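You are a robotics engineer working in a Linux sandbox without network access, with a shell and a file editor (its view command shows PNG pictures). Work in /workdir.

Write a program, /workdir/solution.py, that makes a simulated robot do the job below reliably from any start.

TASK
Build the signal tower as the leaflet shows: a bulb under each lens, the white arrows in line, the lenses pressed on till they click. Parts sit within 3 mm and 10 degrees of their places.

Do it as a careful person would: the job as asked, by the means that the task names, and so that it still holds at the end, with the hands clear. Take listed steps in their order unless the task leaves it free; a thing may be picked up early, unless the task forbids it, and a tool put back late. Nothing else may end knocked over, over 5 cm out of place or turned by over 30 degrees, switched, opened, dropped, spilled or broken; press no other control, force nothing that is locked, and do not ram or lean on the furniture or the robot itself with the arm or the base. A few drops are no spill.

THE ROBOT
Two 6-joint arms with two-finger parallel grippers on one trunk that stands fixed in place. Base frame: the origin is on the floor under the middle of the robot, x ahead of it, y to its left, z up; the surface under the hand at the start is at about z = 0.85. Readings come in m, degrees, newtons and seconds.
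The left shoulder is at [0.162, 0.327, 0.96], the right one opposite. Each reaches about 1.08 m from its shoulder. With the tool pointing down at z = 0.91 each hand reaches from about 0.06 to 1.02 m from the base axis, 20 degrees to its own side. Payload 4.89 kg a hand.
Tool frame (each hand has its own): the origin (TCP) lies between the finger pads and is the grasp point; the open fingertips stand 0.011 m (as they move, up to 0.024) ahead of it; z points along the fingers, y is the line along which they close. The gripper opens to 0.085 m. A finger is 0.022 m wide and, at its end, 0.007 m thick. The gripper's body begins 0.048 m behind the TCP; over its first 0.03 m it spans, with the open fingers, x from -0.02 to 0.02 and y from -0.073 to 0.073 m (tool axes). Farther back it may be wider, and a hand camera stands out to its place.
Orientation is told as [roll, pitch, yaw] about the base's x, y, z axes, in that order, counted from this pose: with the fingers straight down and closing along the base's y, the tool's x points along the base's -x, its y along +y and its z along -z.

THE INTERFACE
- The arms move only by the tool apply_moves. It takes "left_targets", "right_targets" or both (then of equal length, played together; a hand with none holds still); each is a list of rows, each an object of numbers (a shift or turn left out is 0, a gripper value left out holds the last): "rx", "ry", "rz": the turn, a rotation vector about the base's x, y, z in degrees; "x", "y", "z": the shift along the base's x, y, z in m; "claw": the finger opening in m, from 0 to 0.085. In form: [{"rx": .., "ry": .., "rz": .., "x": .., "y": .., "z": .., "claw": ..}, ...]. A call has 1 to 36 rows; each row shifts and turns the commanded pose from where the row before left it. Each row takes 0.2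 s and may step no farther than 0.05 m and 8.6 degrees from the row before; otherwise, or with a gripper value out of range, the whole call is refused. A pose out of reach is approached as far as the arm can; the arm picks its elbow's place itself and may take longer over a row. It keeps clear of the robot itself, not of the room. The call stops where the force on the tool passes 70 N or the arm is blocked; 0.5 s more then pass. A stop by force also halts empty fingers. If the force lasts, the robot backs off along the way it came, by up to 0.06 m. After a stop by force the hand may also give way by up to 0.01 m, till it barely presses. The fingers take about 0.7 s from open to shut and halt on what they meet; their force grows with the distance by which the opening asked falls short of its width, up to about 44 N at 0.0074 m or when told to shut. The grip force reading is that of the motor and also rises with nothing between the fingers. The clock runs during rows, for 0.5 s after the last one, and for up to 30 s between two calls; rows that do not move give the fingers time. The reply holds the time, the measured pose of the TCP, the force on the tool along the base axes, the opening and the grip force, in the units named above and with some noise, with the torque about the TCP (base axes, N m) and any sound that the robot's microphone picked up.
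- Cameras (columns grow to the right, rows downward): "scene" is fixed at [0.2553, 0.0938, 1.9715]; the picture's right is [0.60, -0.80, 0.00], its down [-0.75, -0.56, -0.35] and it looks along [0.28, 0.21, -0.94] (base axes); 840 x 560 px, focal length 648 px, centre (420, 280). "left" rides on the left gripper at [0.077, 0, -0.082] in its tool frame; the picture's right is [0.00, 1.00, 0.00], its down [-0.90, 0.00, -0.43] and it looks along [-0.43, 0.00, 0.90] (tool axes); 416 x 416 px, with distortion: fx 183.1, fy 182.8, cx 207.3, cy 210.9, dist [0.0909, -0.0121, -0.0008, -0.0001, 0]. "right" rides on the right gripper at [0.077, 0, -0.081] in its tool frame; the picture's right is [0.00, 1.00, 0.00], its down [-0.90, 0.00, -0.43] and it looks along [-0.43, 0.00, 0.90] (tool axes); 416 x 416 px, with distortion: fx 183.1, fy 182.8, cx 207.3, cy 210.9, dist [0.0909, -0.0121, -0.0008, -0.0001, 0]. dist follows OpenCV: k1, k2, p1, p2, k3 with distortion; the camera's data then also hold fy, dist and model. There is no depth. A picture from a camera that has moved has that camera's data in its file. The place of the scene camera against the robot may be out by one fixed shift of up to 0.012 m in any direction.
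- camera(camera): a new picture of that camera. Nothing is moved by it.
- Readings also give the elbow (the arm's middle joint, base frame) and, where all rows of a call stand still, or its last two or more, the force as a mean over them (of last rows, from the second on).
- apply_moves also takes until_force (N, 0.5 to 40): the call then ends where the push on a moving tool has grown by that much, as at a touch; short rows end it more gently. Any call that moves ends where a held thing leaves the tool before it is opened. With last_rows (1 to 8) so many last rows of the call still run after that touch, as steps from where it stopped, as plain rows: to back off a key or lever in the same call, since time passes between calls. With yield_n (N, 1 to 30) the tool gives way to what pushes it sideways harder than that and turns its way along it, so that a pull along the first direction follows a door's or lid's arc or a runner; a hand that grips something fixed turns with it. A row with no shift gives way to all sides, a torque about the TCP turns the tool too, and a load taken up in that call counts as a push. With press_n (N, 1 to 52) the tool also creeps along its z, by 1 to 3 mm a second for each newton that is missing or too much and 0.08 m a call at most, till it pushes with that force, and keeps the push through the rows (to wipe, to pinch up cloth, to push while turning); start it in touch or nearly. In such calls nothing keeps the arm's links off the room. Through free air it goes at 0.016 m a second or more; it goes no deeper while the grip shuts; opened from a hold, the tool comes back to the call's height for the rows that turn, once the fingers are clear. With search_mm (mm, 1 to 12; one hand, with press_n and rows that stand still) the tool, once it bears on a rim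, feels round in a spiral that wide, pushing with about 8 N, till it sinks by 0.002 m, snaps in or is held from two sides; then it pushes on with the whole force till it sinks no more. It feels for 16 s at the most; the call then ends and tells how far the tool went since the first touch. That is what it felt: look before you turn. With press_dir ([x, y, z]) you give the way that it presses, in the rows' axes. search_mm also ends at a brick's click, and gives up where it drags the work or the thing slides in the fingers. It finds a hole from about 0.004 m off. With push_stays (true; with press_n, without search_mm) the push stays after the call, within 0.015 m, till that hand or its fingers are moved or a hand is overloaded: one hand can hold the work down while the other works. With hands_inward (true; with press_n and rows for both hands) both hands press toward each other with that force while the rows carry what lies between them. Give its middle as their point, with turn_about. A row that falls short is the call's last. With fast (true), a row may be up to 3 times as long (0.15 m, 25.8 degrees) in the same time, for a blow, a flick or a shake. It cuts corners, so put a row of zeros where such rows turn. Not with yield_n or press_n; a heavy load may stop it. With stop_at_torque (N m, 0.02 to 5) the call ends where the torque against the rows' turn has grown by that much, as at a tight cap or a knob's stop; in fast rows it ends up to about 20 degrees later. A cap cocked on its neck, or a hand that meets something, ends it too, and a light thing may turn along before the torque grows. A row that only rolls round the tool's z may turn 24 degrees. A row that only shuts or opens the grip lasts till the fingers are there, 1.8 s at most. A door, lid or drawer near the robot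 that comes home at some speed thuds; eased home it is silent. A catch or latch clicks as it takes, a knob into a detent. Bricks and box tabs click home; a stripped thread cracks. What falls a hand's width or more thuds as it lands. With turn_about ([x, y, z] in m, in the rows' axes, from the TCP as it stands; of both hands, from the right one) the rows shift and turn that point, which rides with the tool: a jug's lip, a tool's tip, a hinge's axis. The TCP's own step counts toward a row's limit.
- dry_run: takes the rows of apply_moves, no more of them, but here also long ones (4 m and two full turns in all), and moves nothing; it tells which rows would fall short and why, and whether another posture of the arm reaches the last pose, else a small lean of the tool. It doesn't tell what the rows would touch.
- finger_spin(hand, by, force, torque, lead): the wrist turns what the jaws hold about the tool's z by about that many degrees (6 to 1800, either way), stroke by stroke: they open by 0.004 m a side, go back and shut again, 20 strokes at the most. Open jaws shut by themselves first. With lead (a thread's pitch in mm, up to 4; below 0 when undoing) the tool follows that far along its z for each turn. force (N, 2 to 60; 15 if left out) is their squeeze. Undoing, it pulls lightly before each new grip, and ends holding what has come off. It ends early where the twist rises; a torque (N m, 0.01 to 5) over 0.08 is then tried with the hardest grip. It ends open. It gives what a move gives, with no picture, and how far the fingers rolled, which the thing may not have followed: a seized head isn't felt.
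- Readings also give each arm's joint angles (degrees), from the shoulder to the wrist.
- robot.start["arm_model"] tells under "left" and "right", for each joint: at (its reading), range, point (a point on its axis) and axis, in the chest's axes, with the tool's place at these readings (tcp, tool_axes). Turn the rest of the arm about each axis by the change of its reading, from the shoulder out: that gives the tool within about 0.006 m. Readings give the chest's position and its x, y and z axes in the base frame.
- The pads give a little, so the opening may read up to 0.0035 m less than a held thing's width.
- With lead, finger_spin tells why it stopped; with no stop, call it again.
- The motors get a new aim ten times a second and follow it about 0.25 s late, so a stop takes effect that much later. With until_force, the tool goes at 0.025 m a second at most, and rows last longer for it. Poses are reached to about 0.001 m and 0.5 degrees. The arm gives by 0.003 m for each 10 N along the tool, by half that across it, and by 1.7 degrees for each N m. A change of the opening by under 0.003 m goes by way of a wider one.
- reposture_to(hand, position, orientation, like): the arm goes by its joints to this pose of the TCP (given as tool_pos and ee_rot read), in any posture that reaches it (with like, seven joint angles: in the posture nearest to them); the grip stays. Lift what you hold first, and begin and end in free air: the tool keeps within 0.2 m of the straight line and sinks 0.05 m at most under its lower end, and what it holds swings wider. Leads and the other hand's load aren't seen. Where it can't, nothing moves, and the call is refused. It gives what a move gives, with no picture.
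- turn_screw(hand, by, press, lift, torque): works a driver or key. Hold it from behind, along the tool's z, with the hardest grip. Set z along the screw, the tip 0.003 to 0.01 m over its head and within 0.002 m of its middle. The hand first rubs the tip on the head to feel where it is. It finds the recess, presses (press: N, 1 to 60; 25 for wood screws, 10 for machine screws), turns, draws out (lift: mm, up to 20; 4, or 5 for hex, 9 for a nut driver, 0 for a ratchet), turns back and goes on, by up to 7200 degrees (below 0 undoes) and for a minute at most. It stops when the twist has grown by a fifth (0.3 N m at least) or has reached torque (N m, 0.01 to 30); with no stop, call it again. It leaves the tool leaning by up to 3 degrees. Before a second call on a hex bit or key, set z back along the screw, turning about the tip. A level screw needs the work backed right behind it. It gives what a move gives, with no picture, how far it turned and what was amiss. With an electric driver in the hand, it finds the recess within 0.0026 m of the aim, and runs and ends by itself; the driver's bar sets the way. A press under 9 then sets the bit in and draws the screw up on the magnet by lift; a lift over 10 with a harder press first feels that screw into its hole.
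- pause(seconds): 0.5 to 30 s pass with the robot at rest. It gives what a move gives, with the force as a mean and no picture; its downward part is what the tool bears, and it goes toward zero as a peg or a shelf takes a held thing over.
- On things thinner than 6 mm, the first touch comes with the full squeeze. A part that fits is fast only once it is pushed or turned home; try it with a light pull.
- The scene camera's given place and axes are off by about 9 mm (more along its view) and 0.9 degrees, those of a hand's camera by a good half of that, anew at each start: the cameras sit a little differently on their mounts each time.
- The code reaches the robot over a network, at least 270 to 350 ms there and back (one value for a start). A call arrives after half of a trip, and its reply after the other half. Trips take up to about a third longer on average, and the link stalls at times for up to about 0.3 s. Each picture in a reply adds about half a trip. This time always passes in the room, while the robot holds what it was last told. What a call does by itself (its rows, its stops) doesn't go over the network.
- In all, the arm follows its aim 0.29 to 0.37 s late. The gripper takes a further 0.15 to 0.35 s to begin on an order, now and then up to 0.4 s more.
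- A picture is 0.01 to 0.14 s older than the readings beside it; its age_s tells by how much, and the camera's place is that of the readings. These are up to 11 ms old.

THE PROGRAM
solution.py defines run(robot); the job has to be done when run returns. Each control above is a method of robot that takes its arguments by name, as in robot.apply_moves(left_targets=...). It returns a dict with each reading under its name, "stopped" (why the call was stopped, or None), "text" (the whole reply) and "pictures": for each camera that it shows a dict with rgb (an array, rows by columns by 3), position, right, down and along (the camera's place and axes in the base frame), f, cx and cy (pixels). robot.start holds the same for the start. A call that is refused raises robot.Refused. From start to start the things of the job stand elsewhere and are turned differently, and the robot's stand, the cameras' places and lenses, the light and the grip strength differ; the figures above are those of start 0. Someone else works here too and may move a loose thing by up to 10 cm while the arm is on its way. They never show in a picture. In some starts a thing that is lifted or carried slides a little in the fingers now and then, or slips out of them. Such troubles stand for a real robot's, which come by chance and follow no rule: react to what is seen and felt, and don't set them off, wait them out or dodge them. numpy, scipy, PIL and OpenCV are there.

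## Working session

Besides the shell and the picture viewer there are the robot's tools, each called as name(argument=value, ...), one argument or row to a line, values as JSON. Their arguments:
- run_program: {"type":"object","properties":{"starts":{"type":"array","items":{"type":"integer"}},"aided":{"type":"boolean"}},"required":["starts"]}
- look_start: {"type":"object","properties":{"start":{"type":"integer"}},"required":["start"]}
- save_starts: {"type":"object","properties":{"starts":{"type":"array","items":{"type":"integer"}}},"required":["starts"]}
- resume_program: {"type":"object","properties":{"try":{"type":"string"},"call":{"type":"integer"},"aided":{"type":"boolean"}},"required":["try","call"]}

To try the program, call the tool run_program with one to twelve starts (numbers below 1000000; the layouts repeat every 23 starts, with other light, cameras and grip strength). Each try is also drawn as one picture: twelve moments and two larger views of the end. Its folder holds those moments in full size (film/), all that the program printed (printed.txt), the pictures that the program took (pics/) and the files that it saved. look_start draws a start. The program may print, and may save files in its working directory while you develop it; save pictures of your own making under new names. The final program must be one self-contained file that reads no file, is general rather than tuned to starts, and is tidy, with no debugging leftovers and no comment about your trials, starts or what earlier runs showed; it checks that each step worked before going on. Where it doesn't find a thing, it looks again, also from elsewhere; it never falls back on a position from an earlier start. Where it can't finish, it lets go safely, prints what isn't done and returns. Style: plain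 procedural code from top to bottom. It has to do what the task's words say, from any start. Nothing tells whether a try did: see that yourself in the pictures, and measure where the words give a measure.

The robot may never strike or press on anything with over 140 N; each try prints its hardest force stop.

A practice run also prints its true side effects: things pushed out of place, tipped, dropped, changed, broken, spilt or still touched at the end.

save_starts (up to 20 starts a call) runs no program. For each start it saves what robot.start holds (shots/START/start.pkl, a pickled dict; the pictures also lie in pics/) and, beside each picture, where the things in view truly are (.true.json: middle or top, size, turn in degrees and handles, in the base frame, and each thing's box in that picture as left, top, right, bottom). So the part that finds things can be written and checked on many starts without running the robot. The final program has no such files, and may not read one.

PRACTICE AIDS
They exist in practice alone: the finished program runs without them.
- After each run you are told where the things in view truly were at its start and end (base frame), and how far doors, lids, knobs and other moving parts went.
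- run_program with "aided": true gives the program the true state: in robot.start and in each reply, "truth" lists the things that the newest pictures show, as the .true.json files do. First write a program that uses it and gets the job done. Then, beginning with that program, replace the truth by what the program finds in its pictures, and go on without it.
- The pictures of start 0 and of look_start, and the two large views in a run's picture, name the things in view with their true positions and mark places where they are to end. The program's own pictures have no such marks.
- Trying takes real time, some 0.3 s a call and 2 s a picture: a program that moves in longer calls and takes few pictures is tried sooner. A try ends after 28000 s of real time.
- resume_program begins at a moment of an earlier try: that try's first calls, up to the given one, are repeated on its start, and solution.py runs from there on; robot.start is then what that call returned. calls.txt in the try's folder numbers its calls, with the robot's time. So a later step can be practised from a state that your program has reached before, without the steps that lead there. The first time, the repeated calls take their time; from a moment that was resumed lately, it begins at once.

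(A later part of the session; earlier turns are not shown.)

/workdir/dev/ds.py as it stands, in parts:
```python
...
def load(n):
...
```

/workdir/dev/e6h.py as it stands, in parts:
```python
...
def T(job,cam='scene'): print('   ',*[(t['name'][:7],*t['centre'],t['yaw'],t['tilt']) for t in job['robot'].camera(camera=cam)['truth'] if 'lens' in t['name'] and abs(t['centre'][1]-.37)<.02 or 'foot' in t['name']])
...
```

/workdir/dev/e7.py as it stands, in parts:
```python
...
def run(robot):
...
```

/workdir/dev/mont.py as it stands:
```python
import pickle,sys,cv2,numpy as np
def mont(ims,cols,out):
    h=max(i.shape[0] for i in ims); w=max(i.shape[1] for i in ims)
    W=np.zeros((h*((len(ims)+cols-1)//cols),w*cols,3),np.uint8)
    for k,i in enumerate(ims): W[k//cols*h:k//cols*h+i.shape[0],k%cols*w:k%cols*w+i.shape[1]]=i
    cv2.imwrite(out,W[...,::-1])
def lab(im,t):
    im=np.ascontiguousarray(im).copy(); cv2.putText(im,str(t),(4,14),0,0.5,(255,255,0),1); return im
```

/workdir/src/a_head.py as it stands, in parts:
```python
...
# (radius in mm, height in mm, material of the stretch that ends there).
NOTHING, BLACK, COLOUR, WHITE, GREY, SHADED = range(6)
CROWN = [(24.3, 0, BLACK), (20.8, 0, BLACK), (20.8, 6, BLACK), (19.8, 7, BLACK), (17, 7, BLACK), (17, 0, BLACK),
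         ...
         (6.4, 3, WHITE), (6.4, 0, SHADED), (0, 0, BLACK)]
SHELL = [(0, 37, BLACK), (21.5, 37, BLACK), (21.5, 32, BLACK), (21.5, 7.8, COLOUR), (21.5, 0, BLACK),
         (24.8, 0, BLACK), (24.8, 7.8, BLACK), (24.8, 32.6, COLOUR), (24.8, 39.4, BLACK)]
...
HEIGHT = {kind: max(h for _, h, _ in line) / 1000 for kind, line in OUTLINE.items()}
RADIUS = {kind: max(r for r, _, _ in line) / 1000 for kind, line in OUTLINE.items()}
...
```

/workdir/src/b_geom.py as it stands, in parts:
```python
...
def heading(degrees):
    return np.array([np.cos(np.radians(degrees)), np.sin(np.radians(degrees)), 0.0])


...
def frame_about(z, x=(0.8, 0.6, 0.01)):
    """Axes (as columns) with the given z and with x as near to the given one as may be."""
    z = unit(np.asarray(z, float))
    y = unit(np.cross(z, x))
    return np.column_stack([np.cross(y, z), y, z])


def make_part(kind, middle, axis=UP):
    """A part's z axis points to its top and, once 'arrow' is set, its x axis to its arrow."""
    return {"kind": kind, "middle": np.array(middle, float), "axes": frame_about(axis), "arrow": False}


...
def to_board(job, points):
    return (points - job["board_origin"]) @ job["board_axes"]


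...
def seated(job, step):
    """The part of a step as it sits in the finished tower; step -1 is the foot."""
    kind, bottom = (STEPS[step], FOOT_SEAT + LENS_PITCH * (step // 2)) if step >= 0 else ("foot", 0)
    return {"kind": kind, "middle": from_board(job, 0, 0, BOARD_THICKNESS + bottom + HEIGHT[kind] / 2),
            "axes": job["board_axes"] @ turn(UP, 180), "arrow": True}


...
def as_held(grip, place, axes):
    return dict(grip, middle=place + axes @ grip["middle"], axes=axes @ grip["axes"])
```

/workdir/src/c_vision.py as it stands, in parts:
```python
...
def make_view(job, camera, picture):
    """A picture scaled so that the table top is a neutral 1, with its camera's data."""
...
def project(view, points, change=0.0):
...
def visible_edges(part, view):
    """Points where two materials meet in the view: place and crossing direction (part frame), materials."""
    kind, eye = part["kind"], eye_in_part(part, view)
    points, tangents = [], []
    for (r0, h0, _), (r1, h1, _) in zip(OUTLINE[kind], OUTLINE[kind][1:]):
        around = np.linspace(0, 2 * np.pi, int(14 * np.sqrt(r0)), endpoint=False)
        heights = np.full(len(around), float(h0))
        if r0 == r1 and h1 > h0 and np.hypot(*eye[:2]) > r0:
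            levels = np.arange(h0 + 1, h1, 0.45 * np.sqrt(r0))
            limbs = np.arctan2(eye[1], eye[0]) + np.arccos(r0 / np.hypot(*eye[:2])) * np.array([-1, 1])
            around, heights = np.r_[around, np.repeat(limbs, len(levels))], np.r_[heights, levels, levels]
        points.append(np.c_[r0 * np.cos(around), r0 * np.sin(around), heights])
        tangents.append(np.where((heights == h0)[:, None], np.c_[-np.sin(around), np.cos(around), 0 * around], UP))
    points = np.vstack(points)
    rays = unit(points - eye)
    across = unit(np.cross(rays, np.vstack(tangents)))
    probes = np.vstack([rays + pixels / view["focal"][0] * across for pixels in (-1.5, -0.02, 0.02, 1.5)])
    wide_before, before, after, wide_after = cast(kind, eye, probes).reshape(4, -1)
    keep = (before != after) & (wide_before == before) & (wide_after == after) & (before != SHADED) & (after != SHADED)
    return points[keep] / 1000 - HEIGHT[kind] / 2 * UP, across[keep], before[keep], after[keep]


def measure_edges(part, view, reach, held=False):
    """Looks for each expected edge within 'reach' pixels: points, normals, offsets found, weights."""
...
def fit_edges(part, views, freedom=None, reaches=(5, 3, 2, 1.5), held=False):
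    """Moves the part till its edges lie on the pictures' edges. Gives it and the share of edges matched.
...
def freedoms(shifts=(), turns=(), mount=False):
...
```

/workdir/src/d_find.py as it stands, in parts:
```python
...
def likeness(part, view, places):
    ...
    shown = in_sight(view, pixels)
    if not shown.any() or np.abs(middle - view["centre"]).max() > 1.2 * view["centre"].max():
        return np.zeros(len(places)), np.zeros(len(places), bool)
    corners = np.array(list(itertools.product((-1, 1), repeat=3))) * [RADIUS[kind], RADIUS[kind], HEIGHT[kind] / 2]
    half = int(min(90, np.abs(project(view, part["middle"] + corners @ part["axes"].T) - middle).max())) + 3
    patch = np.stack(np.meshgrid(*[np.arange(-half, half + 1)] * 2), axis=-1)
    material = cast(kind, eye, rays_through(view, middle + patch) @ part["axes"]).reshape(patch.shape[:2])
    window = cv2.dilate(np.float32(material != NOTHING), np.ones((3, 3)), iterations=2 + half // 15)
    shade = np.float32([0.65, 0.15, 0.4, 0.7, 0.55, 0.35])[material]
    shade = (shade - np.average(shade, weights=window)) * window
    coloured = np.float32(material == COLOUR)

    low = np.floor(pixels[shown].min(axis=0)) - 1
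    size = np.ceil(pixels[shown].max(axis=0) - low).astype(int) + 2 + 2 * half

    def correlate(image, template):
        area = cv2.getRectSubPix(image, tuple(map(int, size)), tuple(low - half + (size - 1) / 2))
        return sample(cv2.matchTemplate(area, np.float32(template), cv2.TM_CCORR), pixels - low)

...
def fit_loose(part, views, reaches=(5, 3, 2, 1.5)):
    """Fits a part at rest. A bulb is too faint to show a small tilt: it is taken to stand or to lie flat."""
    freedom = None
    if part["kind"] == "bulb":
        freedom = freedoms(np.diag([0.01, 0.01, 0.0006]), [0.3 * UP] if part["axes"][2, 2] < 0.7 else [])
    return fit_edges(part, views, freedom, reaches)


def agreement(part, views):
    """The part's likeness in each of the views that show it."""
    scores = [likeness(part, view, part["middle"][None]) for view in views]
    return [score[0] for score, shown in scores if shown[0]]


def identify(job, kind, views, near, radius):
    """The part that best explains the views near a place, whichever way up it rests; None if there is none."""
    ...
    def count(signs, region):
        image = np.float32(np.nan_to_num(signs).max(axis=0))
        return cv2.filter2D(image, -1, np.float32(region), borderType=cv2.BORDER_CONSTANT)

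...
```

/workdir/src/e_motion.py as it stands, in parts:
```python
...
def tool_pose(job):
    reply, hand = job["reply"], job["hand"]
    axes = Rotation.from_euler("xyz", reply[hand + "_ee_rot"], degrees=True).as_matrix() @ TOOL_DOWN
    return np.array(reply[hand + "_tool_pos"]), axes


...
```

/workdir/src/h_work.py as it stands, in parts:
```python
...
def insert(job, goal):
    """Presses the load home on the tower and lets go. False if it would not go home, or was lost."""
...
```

View /workdir/v/leaf.png

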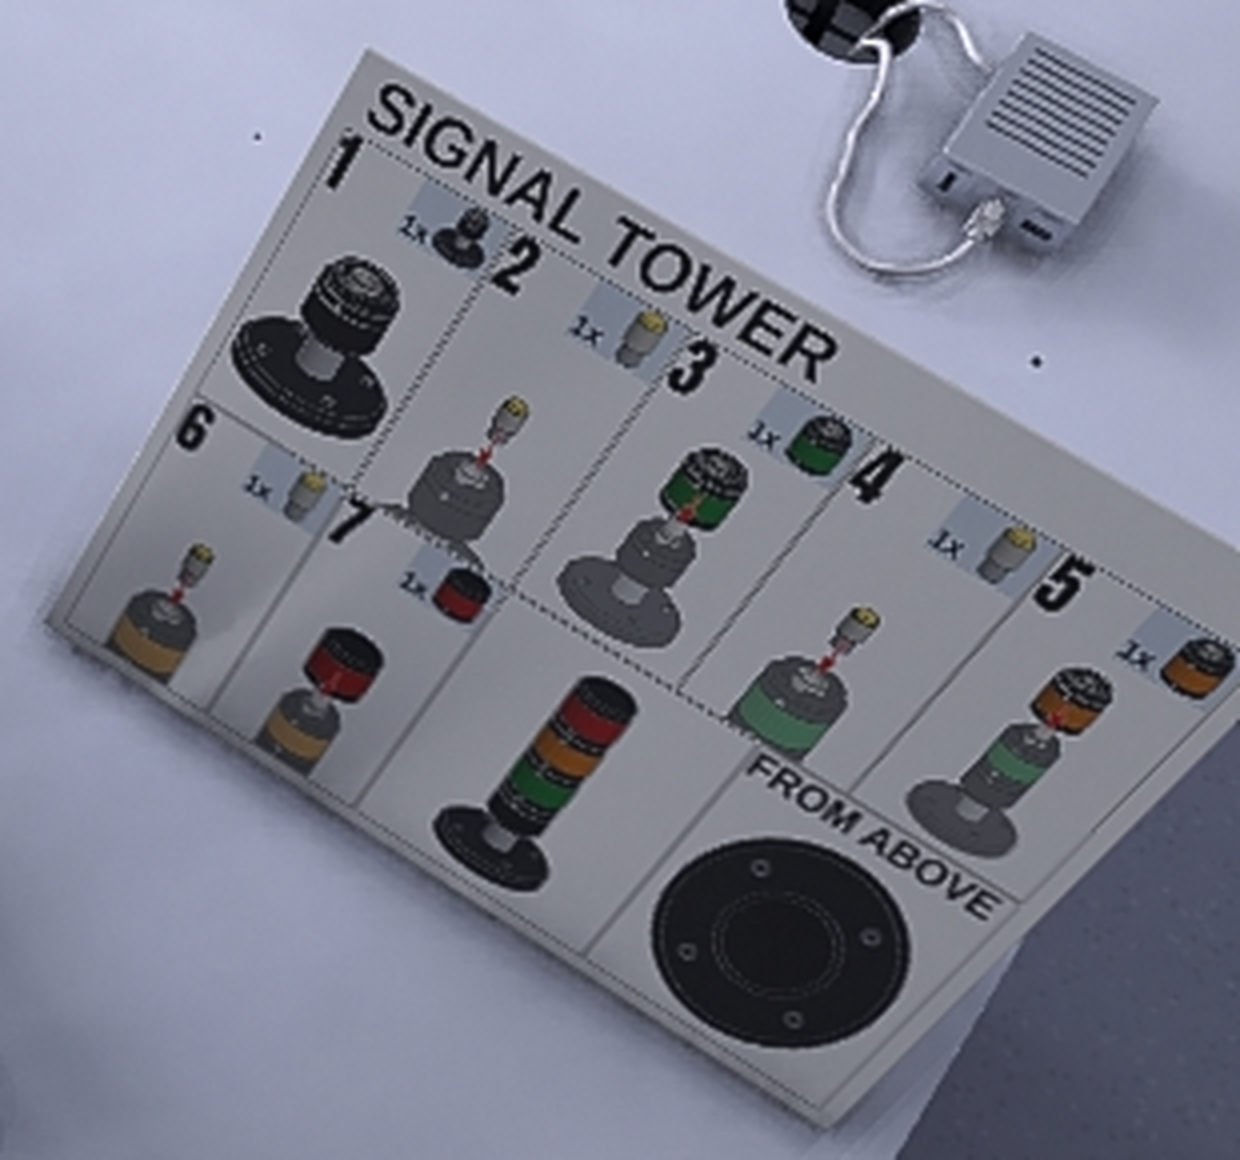

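```bash
cd /workdir && grep -v pic runs/008_start17/trace.txt | awk '/@384s/{f=1} f' | head -50 | cut -c1-260; grep -E "calibrate|pick_up" runs/008_start17/trace.txt | cut -c1-250
```

```text
  measure_load  -> None grip(1.6 0.0 23.0 lean15.0 spin-105 w0.041 c11)bulb(629.6 372.0 1057.0 t0 a-180) ERR[0.6, -2.0, -1.0] t0 a116 @384s cpu0.0
  lower bulb(629.6 371.8 1033.5 t0 a-179*) 0.0130 -> 0.0054  @390s cpu0.0
    #149 {'until_force': 4} stopped in row 11 (left hand): pos[0.6305, 0.3671, 1.0616] F[-0.8, 0.1, 0.9] gap0.0157 heard=None
  #150 {'press_n': 15}  pos[0.6306, 0.3668, 1.0614] F[-0.7, 0.8, 13.5] gap0.0157 heard=None
  #151 {'press_n': 15, 'search_mm': 5} stopped in row 8 (left hand): it sank and bears again, or is held from two sides; the commanded pose is now the measured one pos[0.632, 0.3645, 1.0535] F[0.5, -0.2, 1.0] gap0.0157 heard=None
  {'stopped': 'stopped in row 8 (left hand): it sank and bears again, or is held from two sides; the commanded pose is now the measured one', 'the left tool went since the first touch': [0.0015, -0.0022, -0.0077], 'stopped in row 8 (left hand)': 'it sank and b
check_step  -> False  @414s cpu0.2
  identify bulb [2 views] [0.63, 0.372, 1.034] 0.0200 -> bulb(627.4 370.6 1033.6 t0 a37 s0.82)  ERR[-3.6, 0.6, 1.6] t0 a116 @414s cpu0.2
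use_hand left -> None  @414s cpu0.0
examine bulb(627.4 370.6 1033.6 t0 a37 s0.82) -> [2 views] bulb(630.1 372.2 1031.8 t0 a37 s0.87) ERR[-0.9, 2.2, -0.2] t0 a116 @421s cpu0.2
  identify bulb [2 views] [0.627, 0.371, 1.034] 0.0160 -> bulb(630.1 372.2 1031.8 t0 a37 s0.87)  ERR[-0.9, 2.2, -0.2] t0 a116 @421s cpu0.1
plan_move bulb(630.1 372.2 1031.8 t0 a37 s0.87) -> [grip(0.0 0.0 23.2 lean-0.0 spin-105 w0.041 c23) bulb(629.6 371.8 1033.5 t0 a-179*)]  @421s cpu2.7
  note_parts [1 views] -> None red(700.0 480.7 883.6 t2 a36 s0.66) bulb(630.1 372.2 1031.8 t0 a37 s0.87) @426s cpu0.1
    identify bulb [1 views] [0.669, 0.38, 0.877] 0.0300 -> None  @426s cpu0.1
insert bulb(629.6 371.8 1033.5 t0 a-179*) -> True  @469s cpu0.1
  measure_load  -> None grip(-0.4 -0.6 20.2 lean1.8 spin-105 w0.041 c23)bulb(629.4 372.5 1060.3 t2 a-180) ERR[0.4, -0.5, 2.3] t2 a-101 @440s cpu0.0
  lower bulb(629.6 371.8 1033.5 t0 a-179*) 0.0130 -> 0.0077  @445s cpu0.0
    #171 {'until_force': 4} stopped in row 9 (left hand):  pos[0.6295, 0.3701, 1.0614] F[-0.2, 0.1, 0.2] gap0.0161 heard=None
  #172 {'press_n': 15}  pos[0.6302, 0.3699, 1.0596] F[0.5, -2.4, 11.6] gap0.0161 heard=None
  #173 {'press_n': 15, 'search_mm': 5}  pos[0.6354, 0.3684, 1.0555] F[-2.2, 0.1, 7.9] gap0.0161 heard=None
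  {'stopped': None, 'the left tool went since the first touch': [0.0051, -0.0014, 0.0011]}
check_step  -> True  @478s cpu0.2
  identify bulb [2 views] [0.63, 0.372, 1.034] 0.0200 -> bulb(630.0 371.9 1033.0 t0 a37 s0.88)  ERR[0.0, 1.9, 0.0] t0 a-97 @478s cpu0.1
use_hand left -> None  @478s cpu0.0
examine red(700.0 480.7 883.6 t2 a36 s0.66) -> [4 views] red(700.6 480.6 883.8 t0 a5 s0.77) ERR[-0.4, 1.6, 0.8] t0 a-107 @503s cpu2.0
  identify red [2 views] [0.7, 0.481, 0.884] 0.0160 -> red(700.9 480.4 883.3 t1 a36 s0.80)  ERR[-0.1, 1.4, 0.3] t0 a-107 @487s cpu0.4
  identify red [3 views] [0.7, 0.481, 0.884] 0.0160 -> red(700.7 480.6 883.7 t1 a36 s0.79)  ERR[-0.3, 1.6, 0.7] t0 a-107 @492s cpu0.6
  identify red [4 views] [0.7, 0.481, 0.884] 0.0160 -> red(700.6 480.6 883.8 t0 a36 s0.77)  ERR[-0.4, 1.6, 0.8] t0 a-107 @503s cpu0.8
plan_move red(700.6 480.6 883.8 t0 a5 s0.77) -> [grip(0.0 0.0 11.9 lean-0.0 spin-105 w0.075 c0) red(660.9 232.1 884.5 t0 a-179)]  @503s cpu1.8
set_down red(660.9 232.1 884.5 t0 a-179) -> True  @550s cpu0.1
  measure_load  -> None grip(-4.2 -0.2 11.3 lean-1.0 spin-105 w0.075 c0)red(658.8 237.1 944.9 t1 a-180) ERR[-0.2, 2.1, -0.1] t1 a68 @537s cpu0.0
  lower red(660.9 232.1 884.5 t0 a-179) 0.0060 -> -0.0011  @544s cpu0.0
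use_hand left -> None  @550s cpu0.0
examine red(660.9 232.1 884.5 t0 a-179) -> [3 views] red(661.0 231.2 883.6 t1 a68* s0.81) ERR[-1.0, 2.2, 0.6] t0 a68 @566s cpu1.3
  identify red [2 views] [0.661, 0.232, 0.885] 0.0160 -> red(661.3 231.2 883.2 t1 a37 s0.81)  ERR[-0.7, 2.2, 0.2] t0 a68 @559s cpu0.4
  identify red [3 views] [0.661, 0.232, 0.885] 0.0160 -> red(661.0 231.2 883.6 t1 a37 s0.81)  ERR[-1.0, 2.2, 0.6] t0 a68 @566s cpu0.5
  note_parts [2 views] -> None red(661.0 231.2 883.6 t1 a68* s0.81) @566s cpu0.3
    identify red [2 views] [0.843, 0.309, 0.877] 0.0300 -> None  @566s cpu0.3
plan_move red(661.0 231.2 883.6 t1 a68* s0.81) -> [grip(0.0 0.0 11.9 lean-0.0 spin-0 w0.075 c0) red(629.6 371.8 1039.5 t0 a-179*)]  @566s cpu1.8
insert red(629.6 371.8 1039.5 t0 a-179*) -> True  @602s cpu0.1
  measure_load  -> None grip(-0.2 1.5 10.4 lean-1.4 spin-0 w0.075 c0)red(629.8 372.9 1064.5 t1 a180) ERR[-1.2, 0.9, 3.5] t1 a-179 @589s cpu0.0
  lower red(629.6 371.8 1039.5 t0 a-179*) 0.0130 -> 0.0026  @595s cpu0.0
    #219 {'until_force': 4} stopped in row 13 (left hand): pos[0.6301, 0.3703, 1.0525] F[0.8, -1.2, 0.8] gap0.0497 heard=snap
  #220 {'press_n': 15}  pos[0.6296, 0.3703, 1.0515] F[-1.9, 0.7, 14.0] gap0.0497 heard=pop
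check_step  -> True  @608s cpu0.6
  identify red [2 views] [0.63, 0.372, 1.04] 0.0200 -> red(630.4 372.0 1038.7 t0 a37 s0.70)  ERR[0.4, 2.0, 0.7] t0 a-178 @608s cpu0.5
  calibrate [5 views] -> True [629.216, 371.428, 851.318][-1.956, -1.463, 0.079, -3.373, 2.888, 11.344] @26s cpu0.2
  calibrate [10 views] -> True [629.611, 371.769, 851.504][-2.261, -1.962, -0.538, -5.0, 4.053, 11.946] @43s cpu0.3
pick_up bulb(507.6 259.9 865.1 t0 a37 s0.83) [2 views] grip(0.0 0.0 23.2 lean-0.0 spin-105 w0.041 c0) #27 -> False bulb(507.6 259.9 865.1 t0 a37 s0.83) ERR[7.6, -61.1, 0.1] t0 a86 @63s cpu0.1
pick_up bulb(499.3 322.4 865.1 t0 a37 s0.86) [2 views] grip(0.0 0.0 23.2 lean-0.0 spin-105 w0.041 c0) #33 -> True bulb(499.5 322.4 864.9 t0 a37 s0.86) ERR[-0.5, 1.4, -0.1] t0 a86 @89s cpu0.1
pick_up green(577.6 123.6 887.1 t0 a-30 s0.80) [4 views] grip(0.0 0.0 9.0 lean-0.0 spin-105 w0.075 c0) #60 -> True green(577.6 123.6 887.1 t0 a-30 s0.80) ERR[-0.4, 1.6, 1.1] t0 a-117 @166s cpu0.1
pick_up green(601.5 171.6 887.2 t0 a93* s0.81) [2 views] grip(0.0 0.0 9.0 lean-0.0 spin-0 w0.075 c0) #78 -> True green(601.5 171.5 887.1 t1 a93* s0.81) ERR[-0.5, 1.5, 1.1] t0 a94 @214s cpu0.1
pick_up bulb(627.7 463.9 876.9 t0 a37 s0.83) [2 views] grip(0.0 0.0 23.2 lean-0.0 spin-105 w0.041 c0) #99 -> True bulb(627.8 463.7 876.9 t0 a37 s0.83) ERR[-0.2, 1.7, -0.1] t0 a-179 @266s cpu0.1
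pick_up orange(514.8 617.6 875.0 t0 a-127* s0.79) [2 views] grip(0.0 0.0 9.0 lean-0.0 spin-0 w0.075 c0) #120 -> True orange(514.9 617.7 874.9 t1 a-127* s0.79) ERR[-0.1, 1.7, 0.9] t0 a-128 @323s cpu0.1
pick_up bulb(758.5 388.9 865.6 t0 a37 s0.82) [2 views] grip(1.6 0.0 23.0 lean15.0 spin-105 w0.041 c11) #141 -> True bulb(758.8 389.0 864.9 t0 a37 s0.82) ERR[-0.2, 2.0, -0.1] t0 a-27 @377s cpu0.1
pick_up bulb(630.1 372.2 1031.8 t0 a37 s0.87) [2 views] grip(0.0 0.0 23.2 lean-0.0 spin-105 w0.041 c23) #163 -> True bulb(630.7 372.3 1031.6 t0 a37 s0.87) ERR[-0.3, 2.3, -0.4] t0 a116 @435s cpu0.1
pick_up red(700.6 480.6 883.8 t0 a5 s0.77) [4 views] grip(0.0 0.0 11.9 lean-0.0 spin-105 w0.075 c0) #191 -> True red(700.7 480.5 883.7 t1 a5 s0.77) ERR[-0.3, 1.5, 0.7] t0 a-107 @527s cpu0.1
pick_up red(661.0 231.2 883.6 t1 a68* s0.81) [3 views] grip(0.0 0.0 11.9 lean-0.0 spin-0 w0.075 c0) #211 -> True red(661.2 231.0 883.5 t1 a68* s0.81) ERR[-0.8, 2.0, 0.5] t0 a68 @582s cpu0.1
```

```bash
cd /workdir && cp -r src src_008 && cat > dev/replay.py <<'E'
import sys,glob,pickle,types,numpy as np,cv2
sys.path.insert(0,'/workdir/dev')
from mont import mont,lab
np.set_printoptions(precision=1,suppress=True,linewidth=200)
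def module(d='src',extra=()):
    s=types.ModuleType('s')
    for f in sorted(glob.glob(f'/workdir/{d}/*.py'))+list(extra): exec(compile(open(f).read(),f,'exec'),s.__dict__)
    return s
class End(BaseException): pass
class Replay:
    class Refused(Exception): pass
    def __init__(s,run):
        D=pickle.load(open(f'/workdir/runs/{run}/log.pkl','rb')); s.start=D['start']; s.log=D['log']; s.i=0; s.truth=None
    def __getattr__(s,n):
        def f(**k):
            if s.i>=len(s.log) or s.log[s.i][0]!=n: raise End(f'diverged at {s.i+1}')
            r=s.log[s.i][2]; s.i+=1
            if n=='camera': s.truth=r.get('truth'); s.pic=r['pictures'][k['camera']]
            return r
        return f
E
cat > dev/t10.py <<'E'
from replay import *
s=module('src_008')
def hide(view,part):
    k=part['kind']; rim=np.array([(s.RADIUS[k]+.002)*s.heading(d)+side*(s.HEIGHT[k]+.004)*s.UP for d in range(0,360,20) for side in(-.5,.5)])
    m=view['fingers'].copy(); cv2.fillConvexPoly(m,cv2.convexHull(np.int32(np.round(s.project(view,part['middle']+rim@part['axes'].T)))),1.0)
    return dict(view,fingers=m)
ims=[]; data=[]
ml=s.measure_load
def hook(job):
    nominal=dict(job['load']); ml(job); R=job['robot']; h=s.as_held(job['load'],*s.tool_pose(job))
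    if np.linalg.norm(s.to_board(job,h['middle'])[:2])>.02: return
    v=s.make_view(job,job['hand'],R.pic); w=hide(v,h)
    if job['done']%2: w=hide(w,s.seated(job,job['done']-1))
    top=s.seated(job,job['done']//2*2-1)
    def err(p):
        c=[t for t in R.truth if p['kind'] in t['name']]
        if not c: c=[dict(centre=np.r_[t['centre'][:2],p['middle'][2]-.001]) for t in R.truth if 'foot' in t['name']]
        return min(((p['middle']-t['centre'])*1000 for t in c),key=np.linalg.norm) if c else np.full(3,np.nan)
    A=s.tool_pose(job)[1]; F=s.frame_about(s.UP,A[:,0])
    out=''
    for sz in(.0001,.001):
        f,m=s.fit_edges(top,[w],s.freedoms(np.diag([.002,.002,sz])))
        out+=' | m%.2f shift %s rel %s'%(m,(f['middle']-top['middle'])@F*1000,(err(h)-err(f))@F)
    print(h['kind'][:3],job['done'],'dgrip',(job['load']['middle']-nominal['middle'])*1000,'old',(err(h)-err(top))@F,out)
    im=cv2.resize((np.clip(v['rgb']*.7,0,1)**.75*255).astype(np.uint8)[160:330,138:278],None,fx=2,fy=2,interpolation=cv2.INTER_CUBIC)
    for p,vv,c in((h,v,(0,255,255)),(f,w,(255,0,255))):
        for u in s.project(v,p['middle']+s.measure_edges(p,vv,2,p is h)[0]@p['axes'].T): cv2.circle(im,tuple(np.int32(((u-[138,160])*2+.5)*16)),10,c,-1,cv2.LINE_AA,4)
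    ims.append(im)
s.measure_load=hook
for n in(0,3,17,10):
    print('start',n)
    R=Replay(f'008_start{n}'); R.log=R.log[:230]
    try: s.run(R)
    except End as e: print(e)
mont(ims[:18],6,'/workdir/v/m0.png')
E
cd dev && time python3 t10.py
```

```text
start 0
bul 0 dgrip [-2.5  0.4 -0.9] old [-0.3  0.1 -1.1]  | m0.80 shift [-0.2  0.1 -0. ] rel [-0.1  0.  -1.1] | m0.80 shift [-0.3  0.1 -0.2] rel [-0.   0.  -0.9]
gre 1 dgrip [1.3 1.1 1.8] old [-0.5 -0.1 -1.1]  | m0.64 shift [ 0.  -0.1  0. ] rel [-0.5  0.  -1.2] | m0.63 shift [ 0.1 -0.1  0.3] rel [-0.6  0.1 -1.4]
bul 2 dgrip [-2.8 -0.6 -1.4] old [-0.1  0.4  0. ]  | m0.86 shift [-0.1  0.1 -0. ] rel [-0.   0.3  0. ] | m0.85 shift [-0.3  0.1 -0.4] rel [0.1 0.3 0.4]
ora 3 dgrip [-0.9  1.1  0.7] old [-0.4  0.2 -0.1]  | m0.63 shift [-0.1 -0.2 -0. ] rel [-0.3  0.3 -0.1] | m0.63 shift [-0.1 -0.1 -0.1] rel [-0.2  0.3  0.1]
bul 4 dgrip [-2.  -0.4 -1.1] old [ 0.4 -0.4  0.1]  | m0.84 shift [ 0.4  0.6 -0. ] rel [ 0.  -1.   0.1] | m0.85 shift [ 0.2  0.6 -0.5] rel [ 0.2 -1.   0.6]
red 5 dgrip [-0.7  1.4 -5.4] old [-1.9 -0.7 -1.5]  | m0.72 shift [-0.7 -0.7  0. ] rel [-1.2 -0.1 -1.5] | m0.72 shift [-0.7 -0.7  0. ] rel [-1.2 -0.1 -1.5]
The tower is built.
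start 3
bul 0 dgrip [-2.6  0.4 -1.1] old [-0.6  0.3 -1.5]  | m0.79 shift [-0.2  0.1  0. ] rel [-0.4  0.2 -1.5] | m0.77 shift [-0.1  0.1  0.4] rel [-0.5  0.3 -1.9]
gre 1 dgrip [-0.3  1.2 -0. ] old [ 0.  -0.4 -1.3]  | m0.65 shift [-0.1 -0.2  0. ] rel [ 0.1 -0.3 -1.3] | m0.65 shift [-0.1 -0.2  0.6] rel [ 0.1 -0.2 -1.9]
bul 2 dgrip [-1.5  0.6 -0.2] old [ 0.8 -0.2  0.5]  | m0.80 shift [-0.2 -0.1  0. ] rel [ 0.9 -0.1  0.5] | m0.80 shift [-0.1 -0.1  0.1] rel [ 0.9 -0.1  0.4]
ora 3 dgrip [ 0.   1.2 -0.5] old [-0.7  0.  -0.6]  | m0.69 shift [-0.5  0.  -0. ] rel [-0.2 -0.  -0.6] | m0.70 shift [-0.6  0.  -0.3] rel [-0.1 -0.  -0.3]
bul 4 dgrip [-1.8  0.5 -0. ] old [ 0.7 -0.2  0.2]  | m0.84 shift [ 0.3 -0.1  0. ] rel [ 0.4 -0.1  0.1] | m0.83 shift [ 0.4 -0.1  0.1] rel [ 0.4 -0.1  0.1]
red 5 dgrip [-0.1  1.3 -1.1] old [-0.9 -0.6 -1.3]  | m0.73 shift [ 0.1  0.  -0. ] rel [-1.  -0.6 -1.3] | m0.73 shift [0.1 0.  0. ] rel [-1.  -0.6 -1.4]
The tower is built.
start 17
bul 0 dgrip [-0.8 -0.3 -3.1] old [2.  0.5 0.4]  | m0.64 shift [-0.3  0.   0. ] rel [2.3 0.5 0.4] | m0.65 shift [-0.3  0.   0.1] rel [2.3 0.5 0.2]
gre 1 dgrip [-0.9  1.7  0.6] old [ 0.1 -0.2 -0.7]  | m0.33 shift [0.3 0.  0. ] rel [-0.2 -0.2 -0.7] | m0.33 shift [0.4 0.  0.1] rel [-0.2 -0.2 -0.8]
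bul 2 dgrip [-1.5 -0.5 -2.1] old [2.  0.2 0.5]  | m0.75 shift [-0.6  0.3  0. ] rel [ 2.6 -0.1  0.5] | m0.76 shift [-0.6  0.3 -0.1] rel [ 2.6 -0.1  0.6]
ora 3 dgrip [2.3 1.8 0.3] old [-0.3  0.4 -0. ]  | m0.51 shift [-0.3 -0.5  0. ] rel [-0.   0.9 -0. ] | m0.53 shift [-0.1 -0.5  0.2] rel [-0.1  0.9 -0.2]
bul 4 dgrip [0. 0. 0.] old [ 3.9 -0.  -2.4]  | m0.74 shift [ 0.7  0.3 -0. ] rel [ 3.2 -0.3 -2.4] | m0.73 shift [ 0.4  0.3 -0.6] rel [ 3.5 -0.3 -1.8]
bul 4 dgrip [-0.4 -0.6 -3.1] old [2.4 0.2 0.9]  | m0.74 shift [ 0.2  0.5 -0. ] rel [ 2.2 -0.4  0.9] | m0.75 shift [ 0.   0.5 -0.4] rel [ 2.3 -0.4  1.2]
red 5 dgrip [-0.2  1.5 -1.5] old [0.8 0.8 3. ]  | m0.61 shift [-1.  -0.3  0. ] rel [1.9 1.2 3. ] | m0.61 shift [-0.8 -0.4  0.4] rel [1.7 1.2 2.6]
The tower is built.
start 10
bul 0 dgrip [ 1.5  0.2 -0.5] old [-0.4 -0.2 -1.6]  | m0.68 shift [-0.3  0.2  0. ] rel [-0.1 -0.5 -1.6] | m0.69 shift [-0.2  0.2  0.4] rel [-0.3 -0.4 -1.9]
gre 1 dgrip [-0.6 -2.  -0.8] old [ 0.2  0.7 -0.7]  | m0.42 shift [0.4 0.  0. ] rel [-0.3  0.7 -0.7] | m0.42 shift [0.5 0.1 0.3] rel [-0.3  0.6 -1. ]
bul 2 dgrip [2.  0.4 0.5] old [ 1.1  0.3 -0.4]  | m0.72 shift [-0.2  0.4 -0. ] rel [ 1.3 -0.1 -0.4] | m0.72 shift [-0.4  0.4 -0.7] rel [ 1.5 -0.1  0.4]
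ora 3 dgrip [ 0.2 -1.9 -0.1] old [1.  0.4 0.6]  | m0.56 shift [-0.2  0.1 -0. ] rel [1.2 0.2 0.6] | m0.56 shift [-0.4  0.1 -0.4] rel [1.3 0.2 1. ]
bul 4 dgrip [-0.4  0.8 -0.4] old [ 1.7 -0.3  0.4]  | m0.79 shift [ 0.5 -0.7 -0. ] rel [1.2 0.3 0.5] | m0.79 shift [ 0.2 -0.7 -0.6] rel [1.5 0.4 1. ]
diverged at 231
real	2m45.770s
user	2m40.910s
sys	0m3.043s
```

View /workdir/v/m0.png

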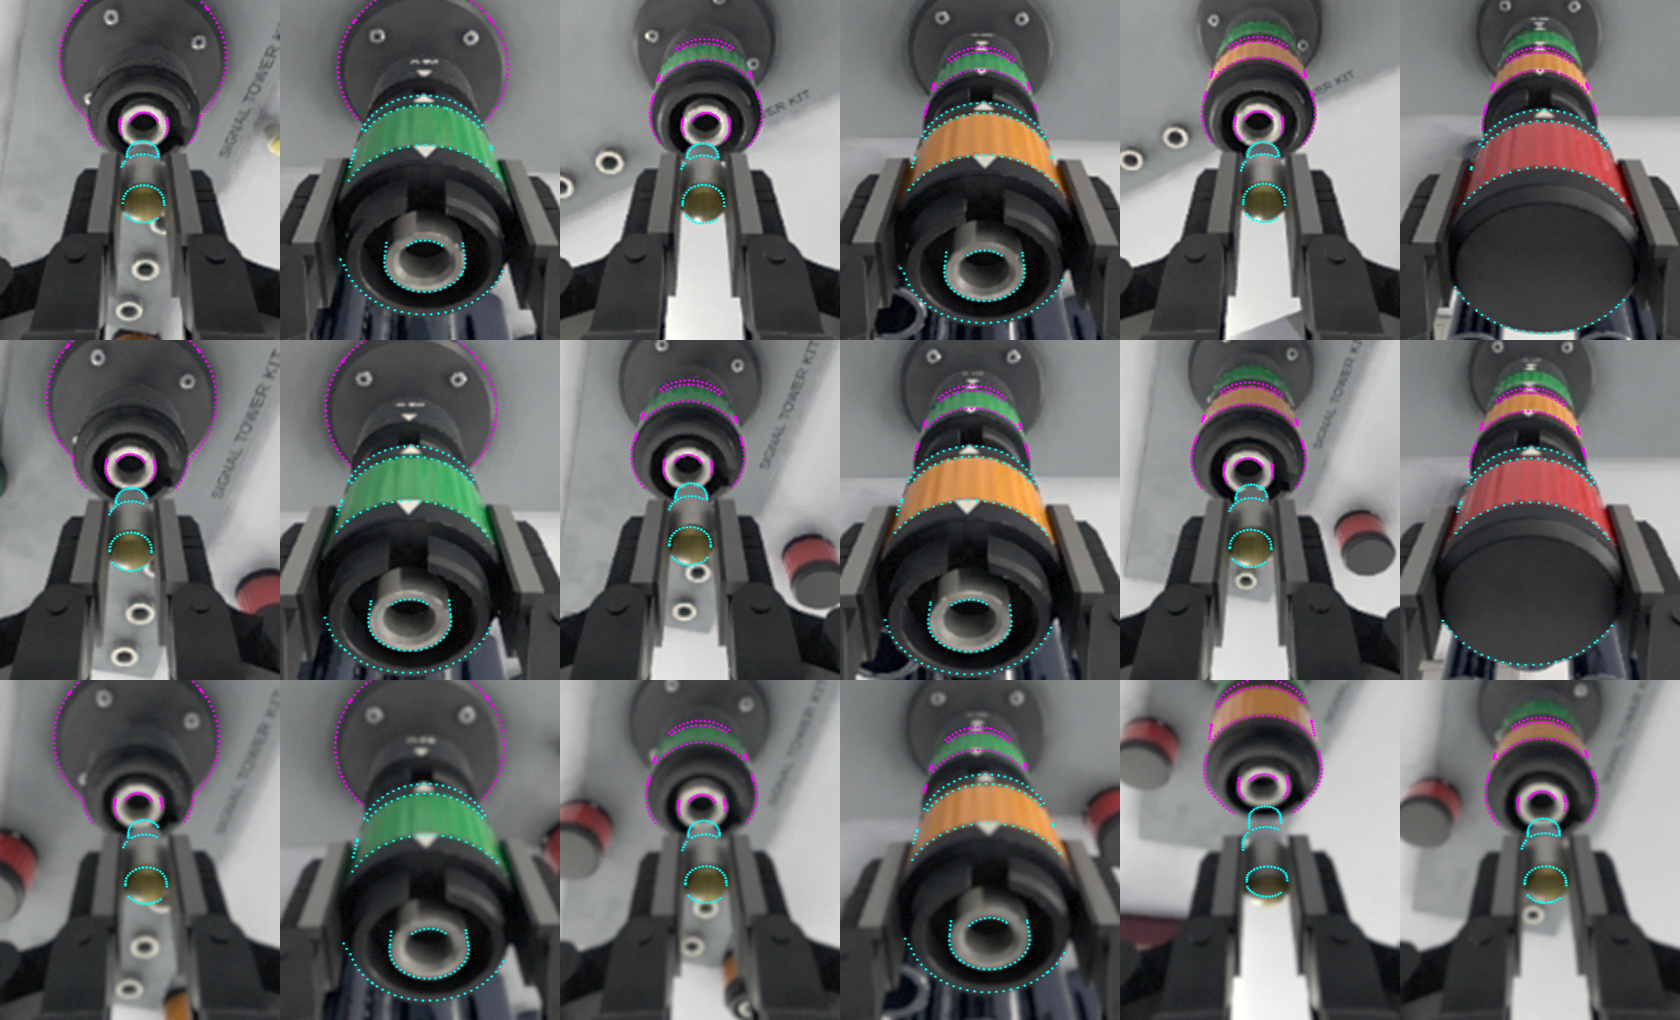

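```bash
cd /workdir/dev && cat > t11.py <<'E'
from replay import *
np.set_printoptions(precision=2)
s=module()
for n in(0,3,17,10):
    R=Replay(f'008_start{n}'); job=dict(hand='left',reply=R.start); A=[];b=[];rot=[]
    for name,k,r in R.log:
        if name!='camera': job['reply']=r; continue
        if k['camera']!='left': continue
        p,ax=s.tool_pose(job); c=r['pictures']['left']
        A.append(np.c_[ax,np.eye(3)]); b.append(c['position']-p); rot.append(ax.T@s.frame_about(c['along'],c['right']))
    A=np.vstack(A); b=np.concatenate(b); x=np.linalg.lstsq(A,b,rcond=None)[0]
    rv=np.array([cv2.Rodrigues(r@rot[0].T)[0].ravel() for r in rot])
    print(n,'tool',x[:3]*1000,'base',x[3:]*1000,'res',(A@x-b).reshape(-1,3).std(0)*1000,'rot std',np.degrees(rv.std(0)))
E
python3 t11.py; cd ..; for s in 0 3 10 17; do grep -E "measure_load" runs/008_start$s/trace.txt | head -14| sed 's/.*grip/grip/; s/w0.0.*ERR/ERR/; s/cpu.*//' ; grep "calibrate .10" runs/008_start$s/trace.txt; done
```

```text
0 tool [ 76.95  -0.01 -81.43] base [-1.03  1.26  0.4 ] res [0.15 0.17 0.15] rot std [0.05 0.04 0.03]
3 tool [ 76.9    0.02 -81.44] base [-0.95  0.93  0.32] res [0.15 0.15 0.16] rot std [0.04 0.05 0.03]
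17 tool [ 76.93  -0.04 -81.32] base [-0.22  1.74  0.52] res [0.18 0.15 0.15] rot std [0.06 0.05 0.03]
10 tool [ 76.89  -0.01 -81.55] base [-0.41 -1.47  0.23] res [0.16 0.15 0.18] rot std [0.05 0.05 0.05]
grip(-2.5 0.4 22.3 lean-0.7 spin-105 ERR[-0.9, 1.5, 0.5] t0 a-40 @82s 
grip(1.3 1.1 10.7 lean-0.6 spin0 ERR[-0.5, 1.2, 0.5] t1 a-180 @152s 
grip(-2.8 -0.6 21.9 lean-3.1 spin-150 ERR[-0.8, 1.6, 1.1] t1 a-5 @208s 
grip(-0.9 1.1 9.7 lean-0.3 spin0 ERR[-0.6, 1.0, 1.0] t0 a-179 @265s 
grip(-2.0 -0.4 22.1 lean-2.7 spin-150 ERR[-0.8, 0.6, 1.2] t0 a2 @318s 
grip(-0.7 1.4 6.5 lean-0.7 spin-0 ERR[-0.0, 1.9, -0.4] t0 a-180 @376s 
  calibrate [10 views] -> True [529.052, 371.142, 851.155][-1.882, -0.558, 1.367, -0.212, 3.437, -9.154] @44s cpu0.4
grip(-2.6 0.4 22.1 lean-1.8 spin-105 ERR[-0.7, 1.8, 0.0] t0 a-31 @80s 
grip(-0.6 -0.8 10.0 lean7.8 spin-180 ERR[-0.8, 1.1, 1.0] t1 a175 @156s 
grip(-0.3 1.2 9.0 lean-0.1 spin-0 ERR[-0.9, 1.6, 0.2] t0 a-179 @206s 
grip(-1.5 0.6 23.0 lean-1.3 spin-105 ERR[-0.8, 0.4, 1.5] t1 a-20 @258s 
grip(0.0 1.2 8.5 lean-0.4 spin1 ERR[-0.2, 1.1, 0.4] t1 a-178 @312s 
grip(7.3 -0.1 13.8 lean91.1 spin0 ERR[-0.7, 1.3, 3.3] t89 a122 @371s 
grip(3.9 -1.1 23.2 lean-46.7 spin-180 ERR[-1.3, 0.9, -1.3] t1 a-95 @424s 
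grip(-1.8 0.5 23.2 lean-0.4 spin-105 ERR[-0.9, 0.4, 1.2] t0 a49 @472s 
grip(-0.1 1.3 10.8 lean-0.7 spin-1 ERR[0.0, 1.7, -0.3] t0 a-180 @528s 
  calibrate [10 views] -> True [529.107, 371.151, 851.069][2.06, -1.818, 2.348, 3.897, 6.797, 5.538] @42s cpu0.3
grip(1.5 0.2 22.7 lean-1.7 spin-105 ERR[-0.5, -1.1, -0.4] t1 a43 @81s 
grip(-0.6 -2.0 8.1 lean-0.3 spin30 ERR[-0.6, -2.0, 0.5] t1 a-178 @156s 
grip(2.0 0.4 23.7 lean-2.2 spin-105 ERR[0.5, -2.5, 0.3] t1 a62 @207s 
grip(0.2 -1.9 8.9 lean-0.7 spin0 ERR[-1.1, -1.9, 1.2] t1 a-179 @279s 
grip(1.2 0.8 22.7 lean12.4 spin135 ERR[0.3, -0.5, 1.1] t0 a-124 @343s 
grip(3.2 0.5 11.3 lean-0.7 spin-105 ERR[0.0, -1.5, 2.5] t180 a-140 @423s 
grip(2.3 0.5 12.3 lean-1.3 spin-105 ERR[-0.4, -1.3, 2.5] t179 a67 @492s 
grip(2.8 0.4 12.1 lean-1.0 spin-105 ERR[-0.4, -0.7, 2.5] t179 a-88 @560s 
grip(3.1 0.7 12.5 lean-1.1 spin-105 ERR[0.0, -0.8, 1.7] t180 a118 @628s 
grip(1.8 0.5 11.2 lean-1.1 spin-105 ERR[-0.2, -0.8, 2.6] t180 a-37 @696s 
grip(3.8 0.5 12.1 lean-0.8 spin-105 ERR[-0.1, -0.8, 2.3] t180 a167 @764s 
grip(2.2 0.5 12.5 lean-1.2 spin-105 ERR[-0.3, -1.6, 1.9] t179 a13 @833s 
grip(2.8 0.5 11.3 lean-1.2 spin-105 ERR[-0.2, -0.8, 2.6] t179 a-141 @901s 
grip(3.1 0.3 12.0 lean-1.3 spin-105 ERR[-0.0, -0.9, 2.4] t179 a65 @969s 
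  calibrate [10 views] -> True [529.858, 418.531, 850.675][-0.195, -1.488, -12.193, 2.89, -3.836, -0.579] @44s cpu0.3
grip(-0.8 -0.3 20.2 lean1.5 spin-105 ERR[0.7, -0.0, 2.3] t0 a-131 @96s 
grip(-4.3 -0.2 8.9 lean-0.4 spin-105 ERR[-0.8, 1.9, 1.7] t0 a94 @176s 
grip(-0.9 1.7 9.6 lean-0.7 spin1 ERR[-0.5, 1.9, 1.3] t0 a-178 @219s 
grip(-1.5 -0.5 21.2 lean0.2 spin-105 ERR[0.3, -0.1, 1.9] t1 a-36 @273s 
grip(2.3 1.8 9.3 lean-1.0 spin-0 ERR[-0.1, 1.4, 1.4] t1 a-180 @329s 
grip(1.6 0.0 23.0 lean15.0 spin-105 ERR[0.6, -2.0, -1.0] t0 a116 @384s 
grip(-0.4 -0.6 20.2 lean1.8 spin-105 ERR[0.4, -0.5, 2.3] t2 a-101 @440s 
grip(-4.2 -0.2 11.3 lean-1.0 spin-105 ERR[-0.2, 2.1, -0.1] t1 a68 @537s 
grip(-0.2 1.5 10.4 lean-1.4 spin-0 ERR[-1.2, 0.9, 3.5] t1 a-179 @589s 
  calibrate [10 views] -> True [629.611, 371.769, 851.504][-2.261, -1.962, -0.538, -5.0, 4.053, 11.946] @43s cpu0.3
```

```bash
cd /workdir/dev; cat > t12.py <<'E'
from replay import *
s=module('src_008'); data=[]
ex=s.examine
def hook(job,part):
    v=ex(job,part)
    if v and part['kind']=='red':
        t=[t for t in job['robot'].truth if 'red' in t['name']][0]
        data.append(({k:x for k,x in job.items() if k not in('robot','parts')},dict(part),[{k:x for k,x in w.items() if k not in s.HUES} for w in v],t))
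    return v
s.examine=hook
for n in(0,3,17,10):
    R=Replay(f'008_start{n}'); R.log=R.log[:230]
    try: s.run(R)
    except End as e: print(e)
pickle.dump(data,open('red.pkl','wb'))
ims=[]
for job,p,V,t in data:
    for v in V[:2]:
        c=s.project(v,p['middle']); im=cv2.getRectSubPix((np.clip(v['rgb']*.9,0,1)**.6*255).astype(np.uint8),(90,90),tuple(c))
        ims.append(lab(cv2.resize(im,None,fx=2.4,fy=2.4,interpolation=cv2.INTER_CUBIC),t['tilt']))
mont(ims[:18],6,'/workdir/v/m0.png')
E
python3 t12.py
```

```text
The tower is built.
The tower is built.
The tower is built.
diverged at 231
```

View /workdir/v/m0.png

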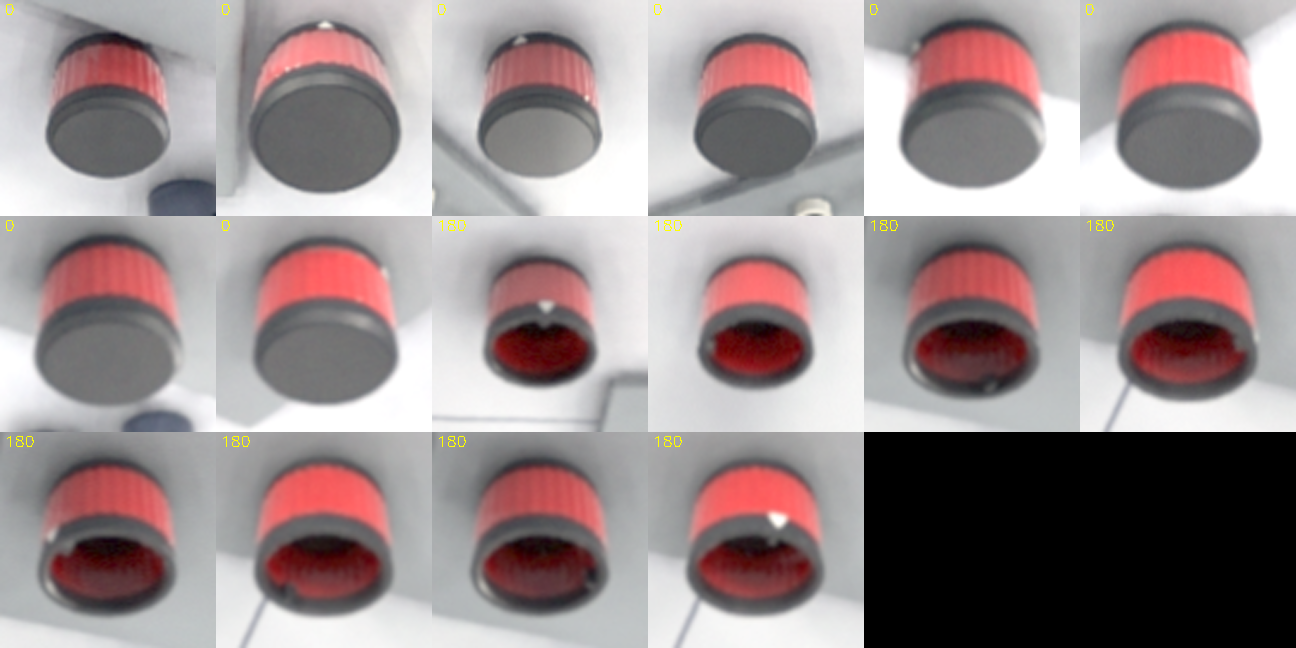

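```bash
cd /workdir && python3 - <<'E'
import re
def sub(f,a,b,n=1):
    t=open(f).read(); assert t.count(a)>=1,(f,a); open(f,'w').write(t.replace(a,b))
sub('src/a_head.py','GREY, SHADED = range(6)','GREY, SHADED, INSIDE = range(7)')
sub('src/a_head.py','(21.5, 7.8, COLOUR)','(21.5, 7.8, INSIDE)')
sub('src/c_vision.py',' & (before != SHADED) & (after != SHADED)',' & (np.maximum(before, after) < SHADED)')
sub('src/d_find.py','0.55, 0.35])','0.55, 0.35, 0.1])')
sub('src/d_find.py','np.float32(material == COLOUR)','np.float32((material == COLOUR) | (material == INSIDE))')
E
cat > dev/ed.py <<'E'
import re
def sub(f,a,b):
    f='/workdir/'+f; t=open(f).read(); assert t.count(a)==1,(f,a,t.count(a)); open(f,'w').write(t.replace(a,b))
def fn(f,name,new):
    "replace a top-level function"
    f='/workdir/'+f; t=open(f).read(); m=re.search(r'^def %s\(.*?(?=^\S|\Z)'%name,t[:],re.S|re.M); assert m,name
    tail=m.group(0)[len(m.group(0).rstrip('\n')):]
    open(f,'w').write(t[:m.start()]+(new.strip('\n')+tail if new.strip() else '')+t[m.end():])
E
cat > dev/t13.py <<'E'
from replay import *
s=module()
for job,p,V,t in pickle.load(open('red.pkl','rb')):
    job['parts']=[]; o=''
    V=V[:2]
    for sg in(1,-1):
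        q,m=s.fit_loose(s.make_part('red',p['middle'],sg*s.UP),V,(3,2,2,1.5)); o+=' | %+d agree %.2f matched %.2f z%.1f'%(sg,np.mean(s.agreement(q,V)),m,(q['middle'][2]-t['centre'][2])*1000)
    print(t['tilt'],o,round(s.identify(job,'red',V,p['middle'],.016)['axes'][2,2],2))
E
cd dev; python3 t13.py
```

```text
0  | +1 agree 0.83 matched 0.92 z0.6 | -1 agree 0.68 matched 0.87 z-1.6 1.0
0  | +1 agree 0.81 matched 0.94 z0.6 | -1 agree 0.68 matched 0.88 z-1.3 1.0
0  | +1 agree 0.80 matched 0.84 z0.3 | -1 agree 0.68 matched 0.79 z-1.4 1.0
0  | +1 agree 0.81 matched 0.88 z0.3 | -1 agree 0.68 matched 0.81 z-1.5 1.0
180  | +1 agree 0.73 matched 0.89 z2.2 | -1 agree 0.87 matched 0.91 z0.2 -1.0
180  | +1 agree 0.70 matched 0.83 z2.1 | -1 agree 0.83 matched 0.88 z0.0 -1.0
180  | +1 agree 0.70 matched 0.83 z2.1 | -1 agree 0.83 matched 0.88 z0.0 -1.0
180  | +1 agree 0.69 matched 0.82 z2.1 | -1 agree 0.83 matched 0.87 z0.1 -1.0
```

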